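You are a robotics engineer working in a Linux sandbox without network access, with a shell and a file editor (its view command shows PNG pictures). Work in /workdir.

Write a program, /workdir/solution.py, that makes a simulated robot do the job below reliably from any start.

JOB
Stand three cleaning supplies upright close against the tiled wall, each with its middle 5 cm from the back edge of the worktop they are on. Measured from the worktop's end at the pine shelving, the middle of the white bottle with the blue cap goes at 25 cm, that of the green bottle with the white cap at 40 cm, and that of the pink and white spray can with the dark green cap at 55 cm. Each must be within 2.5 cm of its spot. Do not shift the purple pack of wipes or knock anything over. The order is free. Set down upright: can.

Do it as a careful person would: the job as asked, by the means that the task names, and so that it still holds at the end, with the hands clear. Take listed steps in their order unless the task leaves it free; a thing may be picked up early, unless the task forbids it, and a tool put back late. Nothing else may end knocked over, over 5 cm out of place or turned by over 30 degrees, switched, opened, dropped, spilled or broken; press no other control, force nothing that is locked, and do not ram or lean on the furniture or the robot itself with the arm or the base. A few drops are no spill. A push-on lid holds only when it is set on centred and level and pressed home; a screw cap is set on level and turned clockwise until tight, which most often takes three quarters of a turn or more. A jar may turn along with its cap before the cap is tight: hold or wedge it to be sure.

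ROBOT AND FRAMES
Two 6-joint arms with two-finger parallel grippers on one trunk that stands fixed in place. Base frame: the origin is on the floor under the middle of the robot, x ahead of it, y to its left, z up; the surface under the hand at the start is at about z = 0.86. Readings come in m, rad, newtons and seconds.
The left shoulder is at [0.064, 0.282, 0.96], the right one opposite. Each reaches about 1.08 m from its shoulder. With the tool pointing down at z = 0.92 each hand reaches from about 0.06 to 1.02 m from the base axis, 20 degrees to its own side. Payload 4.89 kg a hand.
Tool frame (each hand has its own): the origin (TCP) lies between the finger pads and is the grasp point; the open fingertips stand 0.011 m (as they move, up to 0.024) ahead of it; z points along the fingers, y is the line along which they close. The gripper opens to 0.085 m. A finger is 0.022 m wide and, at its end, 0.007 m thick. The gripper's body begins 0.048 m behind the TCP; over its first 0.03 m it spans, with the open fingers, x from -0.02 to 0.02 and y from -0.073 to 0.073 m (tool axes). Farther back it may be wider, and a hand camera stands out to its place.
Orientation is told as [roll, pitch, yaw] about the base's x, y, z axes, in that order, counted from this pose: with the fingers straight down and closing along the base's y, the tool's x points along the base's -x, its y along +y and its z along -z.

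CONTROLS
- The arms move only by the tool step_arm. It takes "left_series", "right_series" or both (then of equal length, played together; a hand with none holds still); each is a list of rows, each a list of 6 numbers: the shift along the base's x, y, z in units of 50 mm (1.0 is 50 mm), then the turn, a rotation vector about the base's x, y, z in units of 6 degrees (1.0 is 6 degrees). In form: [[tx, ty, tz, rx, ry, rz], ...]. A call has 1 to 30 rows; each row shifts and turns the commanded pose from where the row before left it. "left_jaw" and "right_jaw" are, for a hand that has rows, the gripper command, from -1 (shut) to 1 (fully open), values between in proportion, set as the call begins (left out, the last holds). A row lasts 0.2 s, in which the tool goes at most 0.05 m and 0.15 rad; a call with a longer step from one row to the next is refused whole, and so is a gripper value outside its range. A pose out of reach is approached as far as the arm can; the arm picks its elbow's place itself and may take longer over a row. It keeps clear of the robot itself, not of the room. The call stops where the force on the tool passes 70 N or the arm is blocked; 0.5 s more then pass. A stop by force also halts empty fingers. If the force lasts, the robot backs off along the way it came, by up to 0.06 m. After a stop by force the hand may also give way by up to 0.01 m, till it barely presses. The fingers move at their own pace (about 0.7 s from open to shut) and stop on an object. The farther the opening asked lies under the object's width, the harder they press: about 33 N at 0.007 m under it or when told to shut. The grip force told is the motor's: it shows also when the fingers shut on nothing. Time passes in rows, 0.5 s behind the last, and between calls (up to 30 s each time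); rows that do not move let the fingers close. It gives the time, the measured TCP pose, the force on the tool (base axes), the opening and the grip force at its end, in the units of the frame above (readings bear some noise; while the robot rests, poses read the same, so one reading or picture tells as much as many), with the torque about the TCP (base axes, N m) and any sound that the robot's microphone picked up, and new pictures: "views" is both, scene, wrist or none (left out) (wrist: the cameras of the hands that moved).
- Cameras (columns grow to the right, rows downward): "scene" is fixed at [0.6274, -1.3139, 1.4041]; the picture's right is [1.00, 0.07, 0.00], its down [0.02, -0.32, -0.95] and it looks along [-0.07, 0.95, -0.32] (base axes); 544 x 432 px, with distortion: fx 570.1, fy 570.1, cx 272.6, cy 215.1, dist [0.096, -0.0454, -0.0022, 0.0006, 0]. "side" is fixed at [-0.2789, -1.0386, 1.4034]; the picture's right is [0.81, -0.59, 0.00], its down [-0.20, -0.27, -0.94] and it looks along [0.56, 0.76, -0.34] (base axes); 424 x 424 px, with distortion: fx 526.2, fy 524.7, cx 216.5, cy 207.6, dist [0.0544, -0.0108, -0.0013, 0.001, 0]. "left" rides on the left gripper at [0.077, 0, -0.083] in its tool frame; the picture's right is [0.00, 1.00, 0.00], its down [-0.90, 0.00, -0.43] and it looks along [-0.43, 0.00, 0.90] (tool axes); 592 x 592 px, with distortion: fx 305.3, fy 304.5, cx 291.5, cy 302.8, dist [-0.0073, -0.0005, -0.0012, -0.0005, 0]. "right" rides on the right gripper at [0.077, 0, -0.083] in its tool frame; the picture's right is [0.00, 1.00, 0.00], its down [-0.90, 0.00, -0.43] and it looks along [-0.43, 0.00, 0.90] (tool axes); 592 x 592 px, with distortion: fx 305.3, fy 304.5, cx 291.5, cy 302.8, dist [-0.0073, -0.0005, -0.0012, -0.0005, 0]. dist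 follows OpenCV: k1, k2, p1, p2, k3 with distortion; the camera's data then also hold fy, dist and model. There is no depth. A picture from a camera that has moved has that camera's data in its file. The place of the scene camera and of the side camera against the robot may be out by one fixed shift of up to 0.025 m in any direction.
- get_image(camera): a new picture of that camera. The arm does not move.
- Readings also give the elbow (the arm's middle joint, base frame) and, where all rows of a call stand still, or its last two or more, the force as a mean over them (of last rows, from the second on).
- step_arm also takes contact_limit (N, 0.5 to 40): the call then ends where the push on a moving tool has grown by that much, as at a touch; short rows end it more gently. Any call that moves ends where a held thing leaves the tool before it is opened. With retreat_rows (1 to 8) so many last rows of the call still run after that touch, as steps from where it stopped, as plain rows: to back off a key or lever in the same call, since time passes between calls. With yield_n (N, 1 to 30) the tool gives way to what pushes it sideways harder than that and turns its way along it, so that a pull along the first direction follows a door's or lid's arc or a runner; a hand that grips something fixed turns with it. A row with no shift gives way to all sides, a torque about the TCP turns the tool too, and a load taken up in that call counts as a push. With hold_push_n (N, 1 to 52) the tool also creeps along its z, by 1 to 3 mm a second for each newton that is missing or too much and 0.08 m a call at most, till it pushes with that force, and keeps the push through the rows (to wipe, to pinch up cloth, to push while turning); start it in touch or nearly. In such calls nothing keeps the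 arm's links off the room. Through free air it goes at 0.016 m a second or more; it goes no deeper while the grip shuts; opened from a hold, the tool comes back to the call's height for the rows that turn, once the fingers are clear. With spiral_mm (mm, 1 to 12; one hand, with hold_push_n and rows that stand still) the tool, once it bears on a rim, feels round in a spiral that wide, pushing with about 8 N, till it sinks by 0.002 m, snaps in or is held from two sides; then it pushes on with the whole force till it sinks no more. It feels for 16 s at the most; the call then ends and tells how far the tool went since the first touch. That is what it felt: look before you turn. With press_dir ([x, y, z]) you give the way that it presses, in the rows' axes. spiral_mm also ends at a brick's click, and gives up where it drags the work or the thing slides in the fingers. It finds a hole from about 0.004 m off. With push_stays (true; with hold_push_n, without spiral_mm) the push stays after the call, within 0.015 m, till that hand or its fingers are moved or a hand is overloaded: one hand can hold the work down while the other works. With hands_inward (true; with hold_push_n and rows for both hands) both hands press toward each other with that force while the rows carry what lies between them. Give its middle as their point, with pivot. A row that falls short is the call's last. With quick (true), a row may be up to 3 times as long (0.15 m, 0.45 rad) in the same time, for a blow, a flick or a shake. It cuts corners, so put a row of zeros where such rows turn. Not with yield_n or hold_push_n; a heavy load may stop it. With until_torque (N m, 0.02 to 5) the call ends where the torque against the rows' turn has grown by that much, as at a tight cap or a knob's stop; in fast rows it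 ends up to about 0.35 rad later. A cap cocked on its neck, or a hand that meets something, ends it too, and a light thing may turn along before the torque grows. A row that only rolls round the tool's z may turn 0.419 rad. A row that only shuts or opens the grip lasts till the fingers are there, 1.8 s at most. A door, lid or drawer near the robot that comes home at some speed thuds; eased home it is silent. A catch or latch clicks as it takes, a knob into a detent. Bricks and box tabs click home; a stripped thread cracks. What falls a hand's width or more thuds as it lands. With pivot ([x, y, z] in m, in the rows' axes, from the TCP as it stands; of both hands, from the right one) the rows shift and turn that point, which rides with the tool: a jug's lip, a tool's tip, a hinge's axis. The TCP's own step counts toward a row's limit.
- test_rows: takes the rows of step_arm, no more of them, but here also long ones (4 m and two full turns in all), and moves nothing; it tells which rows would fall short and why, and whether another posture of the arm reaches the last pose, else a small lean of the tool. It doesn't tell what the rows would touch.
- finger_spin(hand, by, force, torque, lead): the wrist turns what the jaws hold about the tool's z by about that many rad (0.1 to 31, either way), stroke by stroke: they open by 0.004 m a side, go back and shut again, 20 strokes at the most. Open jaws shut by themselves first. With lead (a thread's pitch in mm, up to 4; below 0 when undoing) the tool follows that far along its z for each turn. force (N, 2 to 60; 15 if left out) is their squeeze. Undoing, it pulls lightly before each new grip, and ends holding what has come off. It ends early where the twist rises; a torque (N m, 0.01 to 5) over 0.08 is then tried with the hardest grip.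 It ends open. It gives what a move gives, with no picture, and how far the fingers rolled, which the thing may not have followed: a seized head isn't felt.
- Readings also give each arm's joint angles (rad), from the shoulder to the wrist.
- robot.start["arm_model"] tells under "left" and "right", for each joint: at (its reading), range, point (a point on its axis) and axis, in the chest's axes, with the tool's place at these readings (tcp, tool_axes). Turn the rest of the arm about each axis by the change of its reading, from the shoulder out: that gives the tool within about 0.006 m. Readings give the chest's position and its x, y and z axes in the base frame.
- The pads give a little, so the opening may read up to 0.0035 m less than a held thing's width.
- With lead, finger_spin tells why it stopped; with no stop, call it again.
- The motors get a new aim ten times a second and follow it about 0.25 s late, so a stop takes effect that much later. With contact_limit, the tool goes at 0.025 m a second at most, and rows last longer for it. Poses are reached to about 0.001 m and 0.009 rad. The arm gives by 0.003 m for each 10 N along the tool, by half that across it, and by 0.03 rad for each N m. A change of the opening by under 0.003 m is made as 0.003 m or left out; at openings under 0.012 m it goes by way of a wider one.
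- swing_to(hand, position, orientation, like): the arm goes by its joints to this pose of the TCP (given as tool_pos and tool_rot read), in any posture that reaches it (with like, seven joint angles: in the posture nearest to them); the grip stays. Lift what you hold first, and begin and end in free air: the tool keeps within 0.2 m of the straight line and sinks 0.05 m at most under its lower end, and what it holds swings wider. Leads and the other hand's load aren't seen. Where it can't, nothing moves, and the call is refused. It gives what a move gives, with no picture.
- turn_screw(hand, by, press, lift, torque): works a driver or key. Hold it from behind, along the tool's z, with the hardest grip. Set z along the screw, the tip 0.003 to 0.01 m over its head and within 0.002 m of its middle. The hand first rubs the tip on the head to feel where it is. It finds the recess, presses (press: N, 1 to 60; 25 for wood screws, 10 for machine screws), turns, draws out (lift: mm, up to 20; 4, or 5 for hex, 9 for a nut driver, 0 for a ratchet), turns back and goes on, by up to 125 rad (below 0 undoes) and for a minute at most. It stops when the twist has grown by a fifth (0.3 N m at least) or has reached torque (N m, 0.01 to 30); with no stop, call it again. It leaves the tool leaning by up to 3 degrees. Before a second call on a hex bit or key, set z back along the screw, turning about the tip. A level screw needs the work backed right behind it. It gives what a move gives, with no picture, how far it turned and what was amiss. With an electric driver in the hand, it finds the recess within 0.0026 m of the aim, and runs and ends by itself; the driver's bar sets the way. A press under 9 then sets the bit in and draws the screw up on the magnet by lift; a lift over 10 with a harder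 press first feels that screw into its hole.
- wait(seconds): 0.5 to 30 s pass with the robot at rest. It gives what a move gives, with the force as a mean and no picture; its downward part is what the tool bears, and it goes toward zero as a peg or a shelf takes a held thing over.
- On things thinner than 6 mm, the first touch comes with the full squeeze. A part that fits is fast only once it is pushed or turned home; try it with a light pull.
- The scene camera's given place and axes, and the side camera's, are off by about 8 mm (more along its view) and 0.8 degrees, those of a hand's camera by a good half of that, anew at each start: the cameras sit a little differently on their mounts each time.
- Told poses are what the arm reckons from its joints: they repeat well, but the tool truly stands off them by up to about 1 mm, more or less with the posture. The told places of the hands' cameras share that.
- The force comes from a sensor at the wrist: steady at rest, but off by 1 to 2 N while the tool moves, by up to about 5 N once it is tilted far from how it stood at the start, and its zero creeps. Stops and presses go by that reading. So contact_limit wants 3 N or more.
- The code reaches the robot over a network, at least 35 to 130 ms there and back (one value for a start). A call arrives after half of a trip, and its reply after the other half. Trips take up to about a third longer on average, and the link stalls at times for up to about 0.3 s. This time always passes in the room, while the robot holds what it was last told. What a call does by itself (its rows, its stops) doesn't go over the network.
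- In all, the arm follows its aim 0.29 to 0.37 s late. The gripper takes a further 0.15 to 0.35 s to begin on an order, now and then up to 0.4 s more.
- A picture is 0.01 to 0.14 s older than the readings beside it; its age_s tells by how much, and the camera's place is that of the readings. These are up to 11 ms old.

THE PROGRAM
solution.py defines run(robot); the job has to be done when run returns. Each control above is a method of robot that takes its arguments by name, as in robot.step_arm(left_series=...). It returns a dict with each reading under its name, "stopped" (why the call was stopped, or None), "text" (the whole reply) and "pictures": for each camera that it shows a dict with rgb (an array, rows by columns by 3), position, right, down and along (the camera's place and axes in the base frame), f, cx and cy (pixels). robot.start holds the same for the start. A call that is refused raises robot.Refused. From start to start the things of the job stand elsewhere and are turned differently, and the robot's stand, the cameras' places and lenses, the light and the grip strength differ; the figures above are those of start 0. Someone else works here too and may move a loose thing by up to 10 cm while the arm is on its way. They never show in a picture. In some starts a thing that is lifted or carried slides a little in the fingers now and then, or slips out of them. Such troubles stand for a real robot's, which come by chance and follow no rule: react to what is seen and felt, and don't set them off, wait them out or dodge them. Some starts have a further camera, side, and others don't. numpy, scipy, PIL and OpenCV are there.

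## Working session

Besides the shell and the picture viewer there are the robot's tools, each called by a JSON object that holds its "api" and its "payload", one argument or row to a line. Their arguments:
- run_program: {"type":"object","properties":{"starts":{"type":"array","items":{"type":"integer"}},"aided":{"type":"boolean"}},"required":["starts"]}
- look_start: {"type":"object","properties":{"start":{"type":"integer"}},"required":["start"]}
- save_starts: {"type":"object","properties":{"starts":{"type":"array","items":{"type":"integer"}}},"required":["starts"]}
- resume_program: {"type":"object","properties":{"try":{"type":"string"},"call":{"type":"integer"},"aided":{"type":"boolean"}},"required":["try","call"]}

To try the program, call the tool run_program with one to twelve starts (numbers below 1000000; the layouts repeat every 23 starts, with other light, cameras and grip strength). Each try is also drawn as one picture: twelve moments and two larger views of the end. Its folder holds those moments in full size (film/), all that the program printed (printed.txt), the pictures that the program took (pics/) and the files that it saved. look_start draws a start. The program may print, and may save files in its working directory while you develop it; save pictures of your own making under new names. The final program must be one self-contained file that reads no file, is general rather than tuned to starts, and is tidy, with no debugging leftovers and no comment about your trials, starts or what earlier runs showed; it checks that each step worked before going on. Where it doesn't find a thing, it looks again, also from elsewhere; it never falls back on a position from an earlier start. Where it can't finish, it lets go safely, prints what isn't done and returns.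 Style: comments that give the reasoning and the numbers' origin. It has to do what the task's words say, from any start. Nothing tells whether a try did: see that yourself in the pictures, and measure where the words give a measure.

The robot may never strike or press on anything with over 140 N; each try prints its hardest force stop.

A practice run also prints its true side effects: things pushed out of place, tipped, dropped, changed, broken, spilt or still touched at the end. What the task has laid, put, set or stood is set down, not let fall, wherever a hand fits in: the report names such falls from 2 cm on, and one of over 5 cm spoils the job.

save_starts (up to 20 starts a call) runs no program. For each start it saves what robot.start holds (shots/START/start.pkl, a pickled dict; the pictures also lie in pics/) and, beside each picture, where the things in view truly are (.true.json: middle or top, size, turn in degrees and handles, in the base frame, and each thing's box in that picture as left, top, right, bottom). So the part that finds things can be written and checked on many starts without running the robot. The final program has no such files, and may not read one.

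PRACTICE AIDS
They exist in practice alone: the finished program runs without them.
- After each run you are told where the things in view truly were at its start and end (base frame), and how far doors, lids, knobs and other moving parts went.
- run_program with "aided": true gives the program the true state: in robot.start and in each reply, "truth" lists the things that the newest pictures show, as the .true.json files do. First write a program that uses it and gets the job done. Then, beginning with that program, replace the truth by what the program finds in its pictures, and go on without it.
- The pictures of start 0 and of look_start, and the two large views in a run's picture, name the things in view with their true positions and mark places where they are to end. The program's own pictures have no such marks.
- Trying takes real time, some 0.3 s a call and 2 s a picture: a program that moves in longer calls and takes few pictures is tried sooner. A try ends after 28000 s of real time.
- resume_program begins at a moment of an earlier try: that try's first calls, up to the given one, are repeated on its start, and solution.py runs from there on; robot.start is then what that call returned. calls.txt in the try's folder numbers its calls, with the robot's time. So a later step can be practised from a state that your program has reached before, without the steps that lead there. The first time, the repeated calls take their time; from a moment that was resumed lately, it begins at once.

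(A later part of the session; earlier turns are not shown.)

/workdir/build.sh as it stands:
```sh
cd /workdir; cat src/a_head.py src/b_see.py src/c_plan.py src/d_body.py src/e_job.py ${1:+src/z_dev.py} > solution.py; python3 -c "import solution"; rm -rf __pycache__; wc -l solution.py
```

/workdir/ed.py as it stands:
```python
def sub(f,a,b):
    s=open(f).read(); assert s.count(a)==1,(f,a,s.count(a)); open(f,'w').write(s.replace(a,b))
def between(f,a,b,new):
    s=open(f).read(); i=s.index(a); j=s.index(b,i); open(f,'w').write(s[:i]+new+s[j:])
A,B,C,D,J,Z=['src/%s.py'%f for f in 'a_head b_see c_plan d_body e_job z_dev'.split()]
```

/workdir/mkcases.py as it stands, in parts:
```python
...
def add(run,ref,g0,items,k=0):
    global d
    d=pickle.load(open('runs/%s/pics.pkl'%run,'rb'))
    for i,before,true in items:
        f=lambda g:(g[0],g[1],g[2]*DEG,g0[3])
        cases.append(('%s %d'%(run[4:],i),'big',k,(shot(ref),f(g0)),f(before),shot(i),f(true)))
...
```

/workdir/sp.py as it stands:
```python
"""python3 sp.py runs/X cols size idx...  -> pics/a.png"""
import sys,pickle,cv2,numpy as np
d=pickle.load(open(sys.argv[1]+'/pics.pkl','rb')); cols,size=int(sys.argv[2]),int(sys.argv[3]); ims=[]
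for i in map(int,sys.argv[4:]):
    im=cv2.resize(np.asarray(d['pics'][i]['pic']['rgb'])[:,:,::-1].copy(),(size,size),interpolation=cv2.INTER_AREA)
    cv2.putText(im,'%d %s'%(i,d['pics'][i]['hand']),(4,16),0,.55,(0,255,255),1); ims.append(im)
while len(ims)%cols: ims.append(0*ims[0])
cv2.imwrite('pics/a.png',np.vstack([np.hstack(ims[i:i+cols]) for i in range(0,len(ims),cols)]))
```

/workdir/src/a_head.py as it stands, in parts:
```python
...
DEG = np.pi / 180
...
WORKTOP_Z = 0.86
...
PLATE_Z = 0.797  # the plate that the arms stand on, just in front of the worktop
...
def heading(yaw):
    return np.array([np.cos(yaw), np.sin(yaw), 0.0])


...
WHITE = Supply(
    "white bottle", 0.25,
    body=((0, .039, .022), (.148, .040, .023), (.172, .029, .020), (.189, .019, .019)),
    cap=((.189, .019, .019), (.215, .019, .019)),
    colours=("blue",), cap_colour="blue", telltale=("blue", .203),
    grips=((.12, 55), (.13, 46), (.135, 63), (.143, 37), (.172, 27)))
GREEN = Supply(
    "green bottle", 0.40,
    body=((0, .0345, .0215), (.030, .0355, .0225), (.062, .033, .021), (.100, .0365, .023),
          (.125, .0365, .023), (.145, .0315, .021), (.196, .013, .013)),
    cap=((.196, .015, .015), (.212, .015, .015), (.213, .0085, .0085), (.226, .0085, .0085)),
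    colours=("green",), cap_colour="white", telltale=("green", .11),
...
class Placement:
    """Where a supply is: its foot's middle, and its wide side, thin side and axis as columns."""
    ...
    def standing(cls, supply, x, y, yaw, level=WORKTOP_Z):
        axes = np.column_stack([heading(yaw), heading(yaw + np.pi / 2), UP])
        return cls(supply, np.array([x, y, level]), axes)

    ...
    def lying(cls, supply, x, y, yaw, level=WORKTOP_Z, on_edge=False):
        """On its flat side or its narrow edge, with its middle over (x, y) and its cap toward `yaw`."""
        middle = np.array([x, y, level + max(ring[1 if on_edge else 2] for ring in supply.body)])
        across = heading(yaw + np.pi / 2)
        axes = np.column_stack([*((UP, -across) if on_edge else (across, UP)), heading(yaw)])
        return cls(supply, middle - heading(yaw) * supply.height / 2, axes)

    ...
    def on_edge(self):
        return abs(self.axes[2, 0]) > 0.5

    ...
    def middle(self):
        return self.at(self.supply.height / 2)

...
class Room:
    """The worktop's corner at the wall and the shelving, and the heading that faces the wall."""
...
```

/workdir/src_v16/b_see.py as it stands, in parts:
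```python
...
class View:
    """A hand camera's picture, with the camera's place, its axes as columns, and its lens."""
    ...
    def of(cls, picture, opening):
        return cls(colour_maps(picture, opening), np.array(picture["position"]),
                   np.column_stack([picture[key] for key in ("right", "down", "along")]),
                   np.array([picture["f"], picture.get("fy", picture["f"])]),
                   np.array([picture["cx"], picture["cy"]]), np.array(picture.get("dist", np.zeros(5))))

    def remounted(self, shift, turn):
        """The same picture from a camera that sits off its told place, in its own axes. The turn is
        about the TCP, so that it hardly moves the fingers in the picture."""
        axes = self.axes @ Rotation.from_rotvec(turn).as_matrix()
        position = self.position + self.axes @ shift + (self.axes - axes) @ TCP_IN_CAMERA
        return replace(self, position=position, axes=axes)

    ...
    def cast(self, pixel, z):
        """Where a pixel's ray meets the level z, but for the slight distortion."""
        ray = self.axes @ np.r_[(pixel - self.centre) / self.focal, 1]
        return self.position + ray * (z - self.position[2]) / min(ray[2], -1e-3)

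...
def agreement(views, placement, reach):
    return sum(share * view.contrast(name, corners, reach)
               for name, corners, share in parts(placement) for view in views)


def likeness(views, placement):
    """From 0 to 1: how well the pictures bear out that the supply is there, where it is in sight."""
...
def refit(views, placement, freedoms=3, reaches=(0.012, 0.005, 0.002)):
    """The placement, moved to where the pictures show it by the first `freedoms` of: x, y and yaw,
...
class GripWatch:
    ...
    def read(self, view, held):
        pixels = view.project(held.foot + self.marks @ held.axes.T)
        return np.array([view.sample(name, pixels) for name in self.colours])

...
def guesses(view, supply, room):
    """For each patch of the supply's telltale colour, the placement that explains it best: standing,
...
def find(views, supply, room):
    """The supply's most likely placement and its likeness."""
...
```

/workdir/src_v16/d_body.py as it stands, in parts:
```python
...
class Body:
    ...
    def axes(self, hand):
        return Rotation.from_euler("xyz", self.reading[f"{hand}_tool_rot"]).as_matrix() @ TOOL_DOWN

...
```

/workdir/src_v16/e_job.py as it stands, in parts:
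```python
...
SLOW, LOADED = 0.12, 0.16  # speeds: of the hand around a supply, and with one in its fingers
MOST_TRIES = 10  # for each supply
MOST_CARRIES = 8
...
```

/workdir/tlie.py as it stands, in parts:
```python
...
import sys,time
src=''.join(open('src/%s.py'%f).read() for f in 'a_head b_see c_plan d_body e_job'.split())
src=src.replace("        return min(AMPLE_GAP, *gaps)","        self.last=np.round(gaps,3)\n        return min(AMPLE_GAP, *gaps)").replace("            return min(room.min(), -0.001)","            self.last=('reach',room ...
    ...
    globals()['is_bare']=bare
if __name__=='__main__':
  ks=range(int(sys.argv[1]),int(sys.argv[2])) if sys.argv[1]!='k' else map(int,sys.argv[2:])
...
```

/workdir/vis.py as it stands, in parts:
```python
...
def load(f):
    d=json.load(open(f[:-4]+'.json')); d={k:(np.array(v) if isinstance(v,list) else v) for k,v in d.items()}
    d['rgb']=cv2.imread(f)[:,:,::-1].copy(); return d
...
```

```bash
cd /workdir; cat > tedge.py <<'E'
import sys,pickle
exec(''.join(open('src/%s.py'%f).read() for f in 'a_head b_see'.split()))
def views_of(r,idx):
    d=pickle.load(open('runs/%s/pics.pkl'%r,'rb'))
    return [View.of(d['pics'][i]['pic'],d['pics'][i]['opening']).remounted(*d['mounts'][d['pics'][i]['hand']]) for i in idx],Room(*d['room'])
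if __name__=='__main__':
  for r,idx,u in [('014_start122',range(11,15),GREEN),('014_start122',range(70,74),WHITE),('015_start131',range(40,44),WHITE),('015_start131',range(60,64),WHITE),('016_start147',range(4,8),GREEN),('016_start147',range(10,14),GREEN),('016_start170',range(4,8),GREEN)]:
    views,room=views_of(r,idx)
    rough=[refit([view],guess,reaches=[0.012]) for view in views for guess in guesses(view,u,room)]
    rough.sort(key=lambda p:-likeness(views,p))
    print(r,u.name)
    fl=[p for p in rough if not p.upright and not p.on_edge][:1]+[p for p in rough if p.on_edge][:1]
    for p in fl:
        q=refit(views,p); q5=refit(views,q,freedoms=5)
        for q in (q,q5): print('   rank',rough.index(p),'E' if q.on_edge else 'F',q.middle.round(3),int(q.yaw/DEG),'slope %d'%(np.arcsin(q.axes[2,2])/DEG),'agree %.2f like %.2f merit %.2f'%(agreement(views,q,.004),likeness(views,q),agreement(views,q,.004)*likeness(views,q)),[round(float(agreement([v],q,.004)),2) for v in views])
E
python3 tedge.py; python3 sp.py runs/016_start147 4 450 4 5 6 7
```

```text
014_start122 green bottle
   rank 4 F [ 0.672 -0.078  0.883] -107 slope 0 agree 1.15 like 0.32 merit 0.37 [0.34, 0.11, 0.52, 0.18]
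   rank 4 F [ 0.67  -0.073  0.886] -112 slope 7 agree 1.58 like 0.50 merit 0.79 [0.41, 0.32, 0.48, 0.38]
   rank 0 E [ 0.662 -0.069  0.896] -107 slope 0 agree 2.17 like 0.65 merit 1.42 [0.46, 0.61, 0.49, 0.61]
   rank 0 E [ 0.662 -0.069  0.898] -107 slope 0 agree 2.26 like 0.68 merit 1.54 [0.51, 0.64, 0.51, 0.61]
014_start122 white bottle
   rank 2 F [ 0.431 -0.152  0.883] -166 slope 0 agree 0.62 like 0.29 merit 0.18 [0.03, 0.0, 0.4, 0.18]
   rank 2 F [ 0.429 -0.146  0.893] -169 slope 2 agree 0.62 like 0.37 merit 0.23 [0.04, 0.02, 0.35, 0.21]
   rank 0 E [ 0.428 -0.14   0.9  ] -165 slope 0 agree 0.92 like 0.53 merit 0.49 [0.03, 0.05, 0.37, 0.48]
   rank 0 E [ 0.428 -0.14   0.902] -165 slope -1 agree 0.95 like 0.54 merit 0.52 [0.02, 0.04, 0.39, 0.49]
015_start131 white bottle
   rank 0 F [ 0.625 -0.589  0.883] 105 slope 0 agree 0.19 like 0.22 merit 0.04 [0.0, 0.1, 0.0, 0.09]
   rank 0 F [ 0.634 -0.594  0.877] 110 slope -3 agree 0.25 like 0.26 merit 0.06 [0.0, 0.11, 0.0, 0.14]
   rank 1 E [0.867 0.029 0.9  ] -1 slope 0 agree 0.85 like 0.20 merit 0.17 [0.26, 0.2, 0.3, 0.09]
   rank 1 E [0.865 0.029 0.902] -1 slope -1 agree 0.89 like 0.21 merit 0.19 [0.26, 0.25, 0.3, 0.08]
015_start131 white bottle
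   rank 1 F [ 0.626 -0.588  0.883] 106 slope 0 agree 0.19 like 0.22 merit 0.04 [0.0, 0.11, 0.0, 0.08]
   rank 1 F [ 0.632 -0.59   0.884] 110 slope -3 agree 0.25 like 0.26 merit 0.06 [0.0, 0.1, 0.0, 0.14]
   rank 0 E [0.403 0.228 0.9  ] 90 slope 0 agree 0.58 like 0.29 merit 0.17 [0.0, 0.0, 0.43, 0.15]
   rank 0 E [0.405 0.222 0.892] 92 slope 9 agree 0.65 like 0.35 merit 0.23 [0.0, 0.0, 0.49, 0.15]
016_start147 green bottle
   rank 3 F [ 0.578 -0.255  0.883] 88 slope 0 agree 0.40 like 0.10 merit 0.04 [0.08, 0.06, 0.13, 0.12]
   rank 3 F [ 0.588 -0.267  0.886] 89 slope -10 agree 0.54 like 0.11 merit 0.06 [0.09, 0.11, 0.19, 0.15]
   rank 0 E [ 0.843 -0.144  0.896] 59 slope 0 agree 1.39 like 0.46 merit 0.64 [0.57, 0.24, 0.23, 0.35]
   rank 0 E [ 0.848 -0.144  0.892] 54 slope -4 agree 1.68 like 0.52 merit 0.87 [0.58, 0.39, 0.26, 0.45]
016_start147 green bottle
   rank 5 F [ 0.59  -0.254  0.883] 95 slope 0 agree 0.42 like 0.10 merit 0.04 [0.08, 0.07, 0.16, 0.11]
   rank 5 F [ 0.589 -0.249  0.883] 96 slope 4 agree 0.42 like 0.11 merit 0.05 [0.08, 0.07, 0.17, 0.1]
   rank 0 E [ 0.828 -0.141  0.896] 64 slope 0 agree 1.49 like 0.50 merit 0.74 [0.6, 0.26, 0.25, 0.38]
   rank 0 E [ 0.833 -0.144  0.89 ] 62 slope -2 agree 1.72 like 0.53 merit 0.91 [0.61, 0.36, 0.26, 0.49]
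016_start170 green bottle
   rank 3 F [ 0.582 -0.254  0.883] 90 slope 0 agree 0.42 like 0.10 merit 0.04 [0.08, 0.06, 0.15, 0.13]
   rank 3 F [ 0.587 -0.26   0.886] 92 slope -5 agree 0.46 like 0.11 merit 0.05 [0.08, 0.05, 0.2, 0.12]
   rank 0 E [ 0.843 -0.145  0.896] 58 slope 0 agree 1.32 like 0.47 merit 0.62 [0.57, 0.24, 0.13, 0.37]
   rank 0 E [ 0.846 -0.143  0.893] 53 slope -6 agree 1.60 like 0.51 merit 0.82 [0.53, 0.39, 0.2, 0.48]
```

View /workdir/pics/a.png

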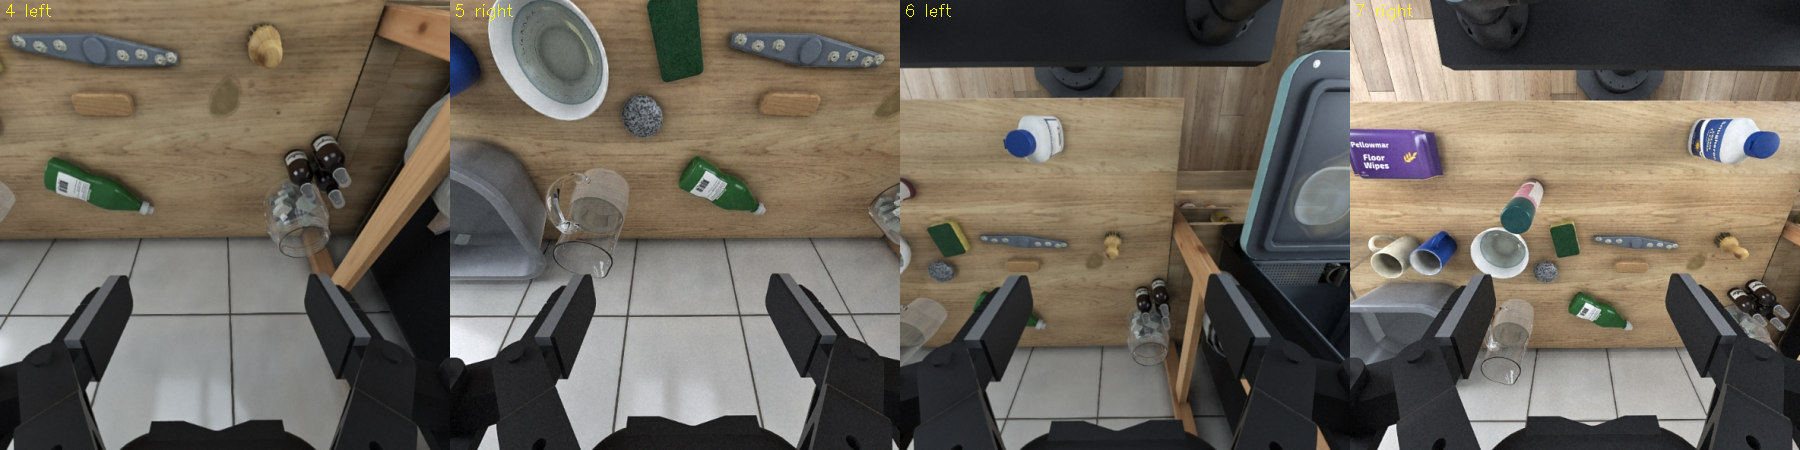

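```bash
cd /workdir; python3 - <<'E'
from tedge import *
views,room=views_of('016_start147',range(4,8))
for k,view in enumerate(views):
    for g in guesses(view,GREEN,room):
        if np.linalg.norm(g.middle[:2]-(.85,-.15))<.12:
            p=refit([view],g,reaches=[.012]); print(k,'U' if g.upright else 'E' if g.on_edge else 'F',g.middle.round(3),int(g.yaw/DEG),'%.2f'%agreement([view],g,.015),'->',p.middle.round(3),int(p.yaw/DEG),'%.2f'%agreement([view],p,.012),'like %.2f'%likeness(views,p))
q=refit(views,Placement.lying(GREEN,.85,-.145,58*DEG)); print(q.middle,q.yaw/DEG,agreement(views,q,.004),likeness(views,q),[agreement([v],q,.015) for v in views])
E
```

```text
0 U [ 0.75  -0.089  0.973] 45 -0.00 -> [ 0.762 -0.076  0.973] -32 0.03 like -0.00
0 F [ 0.83  -0.166  0.883] -135 0.22 -> [ 0.834 -0.178  0.883] -132 0.35 like 0.03
0 E [ 0.834 -0.161  0.896] 59 0.39 -> [ 0.844 -0.145  0.896] 59 0.82 like 0.46
1 U [ 0.751 -0.202  0.973] 90 0.07 -> [ 0.746 -0.191  0.973] 106 0.09 like 0.00
1 F [ 0.83  -0.175  0.883] -135 0.31 -> [ 0.833 -0.18   0.883] -130 0.33 like 0.03
1 E [ 0.832 -0.176  0.896] -105 0.29 -> [ 0.834 -0.18   0.896] -106 0.31 like 0.03
2 U [ 0.746 -0.194  0.973] 45 -0.01 -> [ 0.773 -0.16   0.973] -26 0.11 like -0.00
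2 F [ 0.794 -0.234  0.883] -14 0.11 -> [ 0.794 -0.234  0.883] -14 0.10 like 0.00
2 E [ 0.794 -0.234  0.896] -14 0.11 -> [ 0.807 -0.22   0.896] -28 0.18 like 0.02
3 F [ 0.83  -0.171  0.883] -135 0.28 -> [ 0.835 -0.175  0.883] -131 0.32 like 0.04
3 E [ 0.834 -0.166  0.896] 59 0.43 -> [ 0.843 -0.145  0.896] 59 0.67 like 0.45
[ 0.85561764 -0.14958219  0.883     ] 59.71992642079213 1.9878763530068124 0.5994164538968169 [np.float64(0.9074012714857821), np.float64(0.7426029644436186), np.float64(0.3377715373251672), np.float64(0.7493641320235231)]
```

```bash
cd /workdir; python3 - <<'E'
from ed import *
between(B,"        standing, flat, on_edge = [], [], []","        for kind in (standing","""        standing, flat, on_edge = [], [], []
        for up in height + np.array([-0.03, 0, 0.03]):  # labels hide some of the colour, and shift its middle
            x, y, _ = view.cast(centres[patch], WORKTOP_Z + up)
            standing += [Placement.standing(supply, x, y, room.yaw + turn * DEG) for turn in (0, 45, 90, 135)]
            for level, yaw in itertools.product((WORKTOP_Z, PLATE_Z), np.arange(0, 360, 15) * DEG):
                x, y, _ = view.cast(centres[patch], level + 0.03) + (supply.height / 2 - up) * heading(yaw)
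                flat.append(Placement.lying(supply, x, y, yaw, level))
                on_edge.append(Placement.lying(supply, x, y, yaw, level, on_edge=True))
""")
E
cat > tedge2.py <<'E'
from tedge import *
import time
for r,idx,u in [('014_start122',range(11,15),GREEN),('014_start122',range(70,74),WHITE),('015_start131',range(40,44),WHITE),('015_start131',range(60,64),WHITE),('016_start147',range(4,8),GREEN),('016_start147',range(10,14),GREEN),('016_start170',range(4,8),GREEN)]:
    views,room=views_of(r,idx); t0=time.time(); q,s=find(views,u,room)
    print(r,u.name,'U' if q.upright else 'E' if q.on_edge else 'F',q.middle.round(3),int(q.yaw/DEG),'%.2f %.1fs'%(s,time.time()-t0))
E
python3 tedge2.py; cat tfind.py | head -40
```

```text
014_start122 green bottle E [ 0.662 -0.069  0.896] -107 0.66 2.0s
014_start122 white bottle E [ 0.428 -0.14   0.9  ] -165 0.53 2.0s
015_start131 white bottle E [0.866 0.029 0.9  ] -1 0.21 2.1s
015_start131 white bottle E [0.403 0.228 0.9  ] 90 0.29 1.6s
016_start147 green bottle F [ 0.856 -0.15   0.883] 59 0.60 2.0s
016_start147 green bottle F [ 0.841 -0.146  0.883] 66 0.62 2.0s
016_start170 green bottle F [ 0.855 -0.15   0.883] 59 0.58 2.1s
import sys,time
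exec(open('src/a_head.py').read()+open('src/b_see.py').read())
from ds import *
for name,d in logs(*sys.argv[1:]):
    L=d['log']; room=Room(*d['room'],0); t0=time.time()
    V=calibrated(globals(),d); views=[V(l) for l in L[:4]]; tv=time.time()-t0
    for u in SUPPLIES:
        t0=time.time(); p,q=find(views,u,room); tp=true_placement(globals(),u,L[3]['truth'])
        print(name[4:],u.name[:5],'q %.2f'%q,'up' if p.upright else 'LYING',((p.foot-tp.foot)*1e3).round(),'yaw %d'%(wrap(2*(p.yaw-tp.yaw))/2/DEG),'true q %.2f'%likeness(views,tp),'%.1fs %.1f'%(time.time()-t0,tv))
```

```bash
cd /workdir; python3 - <<'E'
from ed import *
sub(J,"MOST_TRIES = 10  # for each supply","MOST_TRIES = 16  # for each supply; approaches that are broken off count too")
E
sh build.sh dev
```

```text
1462 solution.py
```

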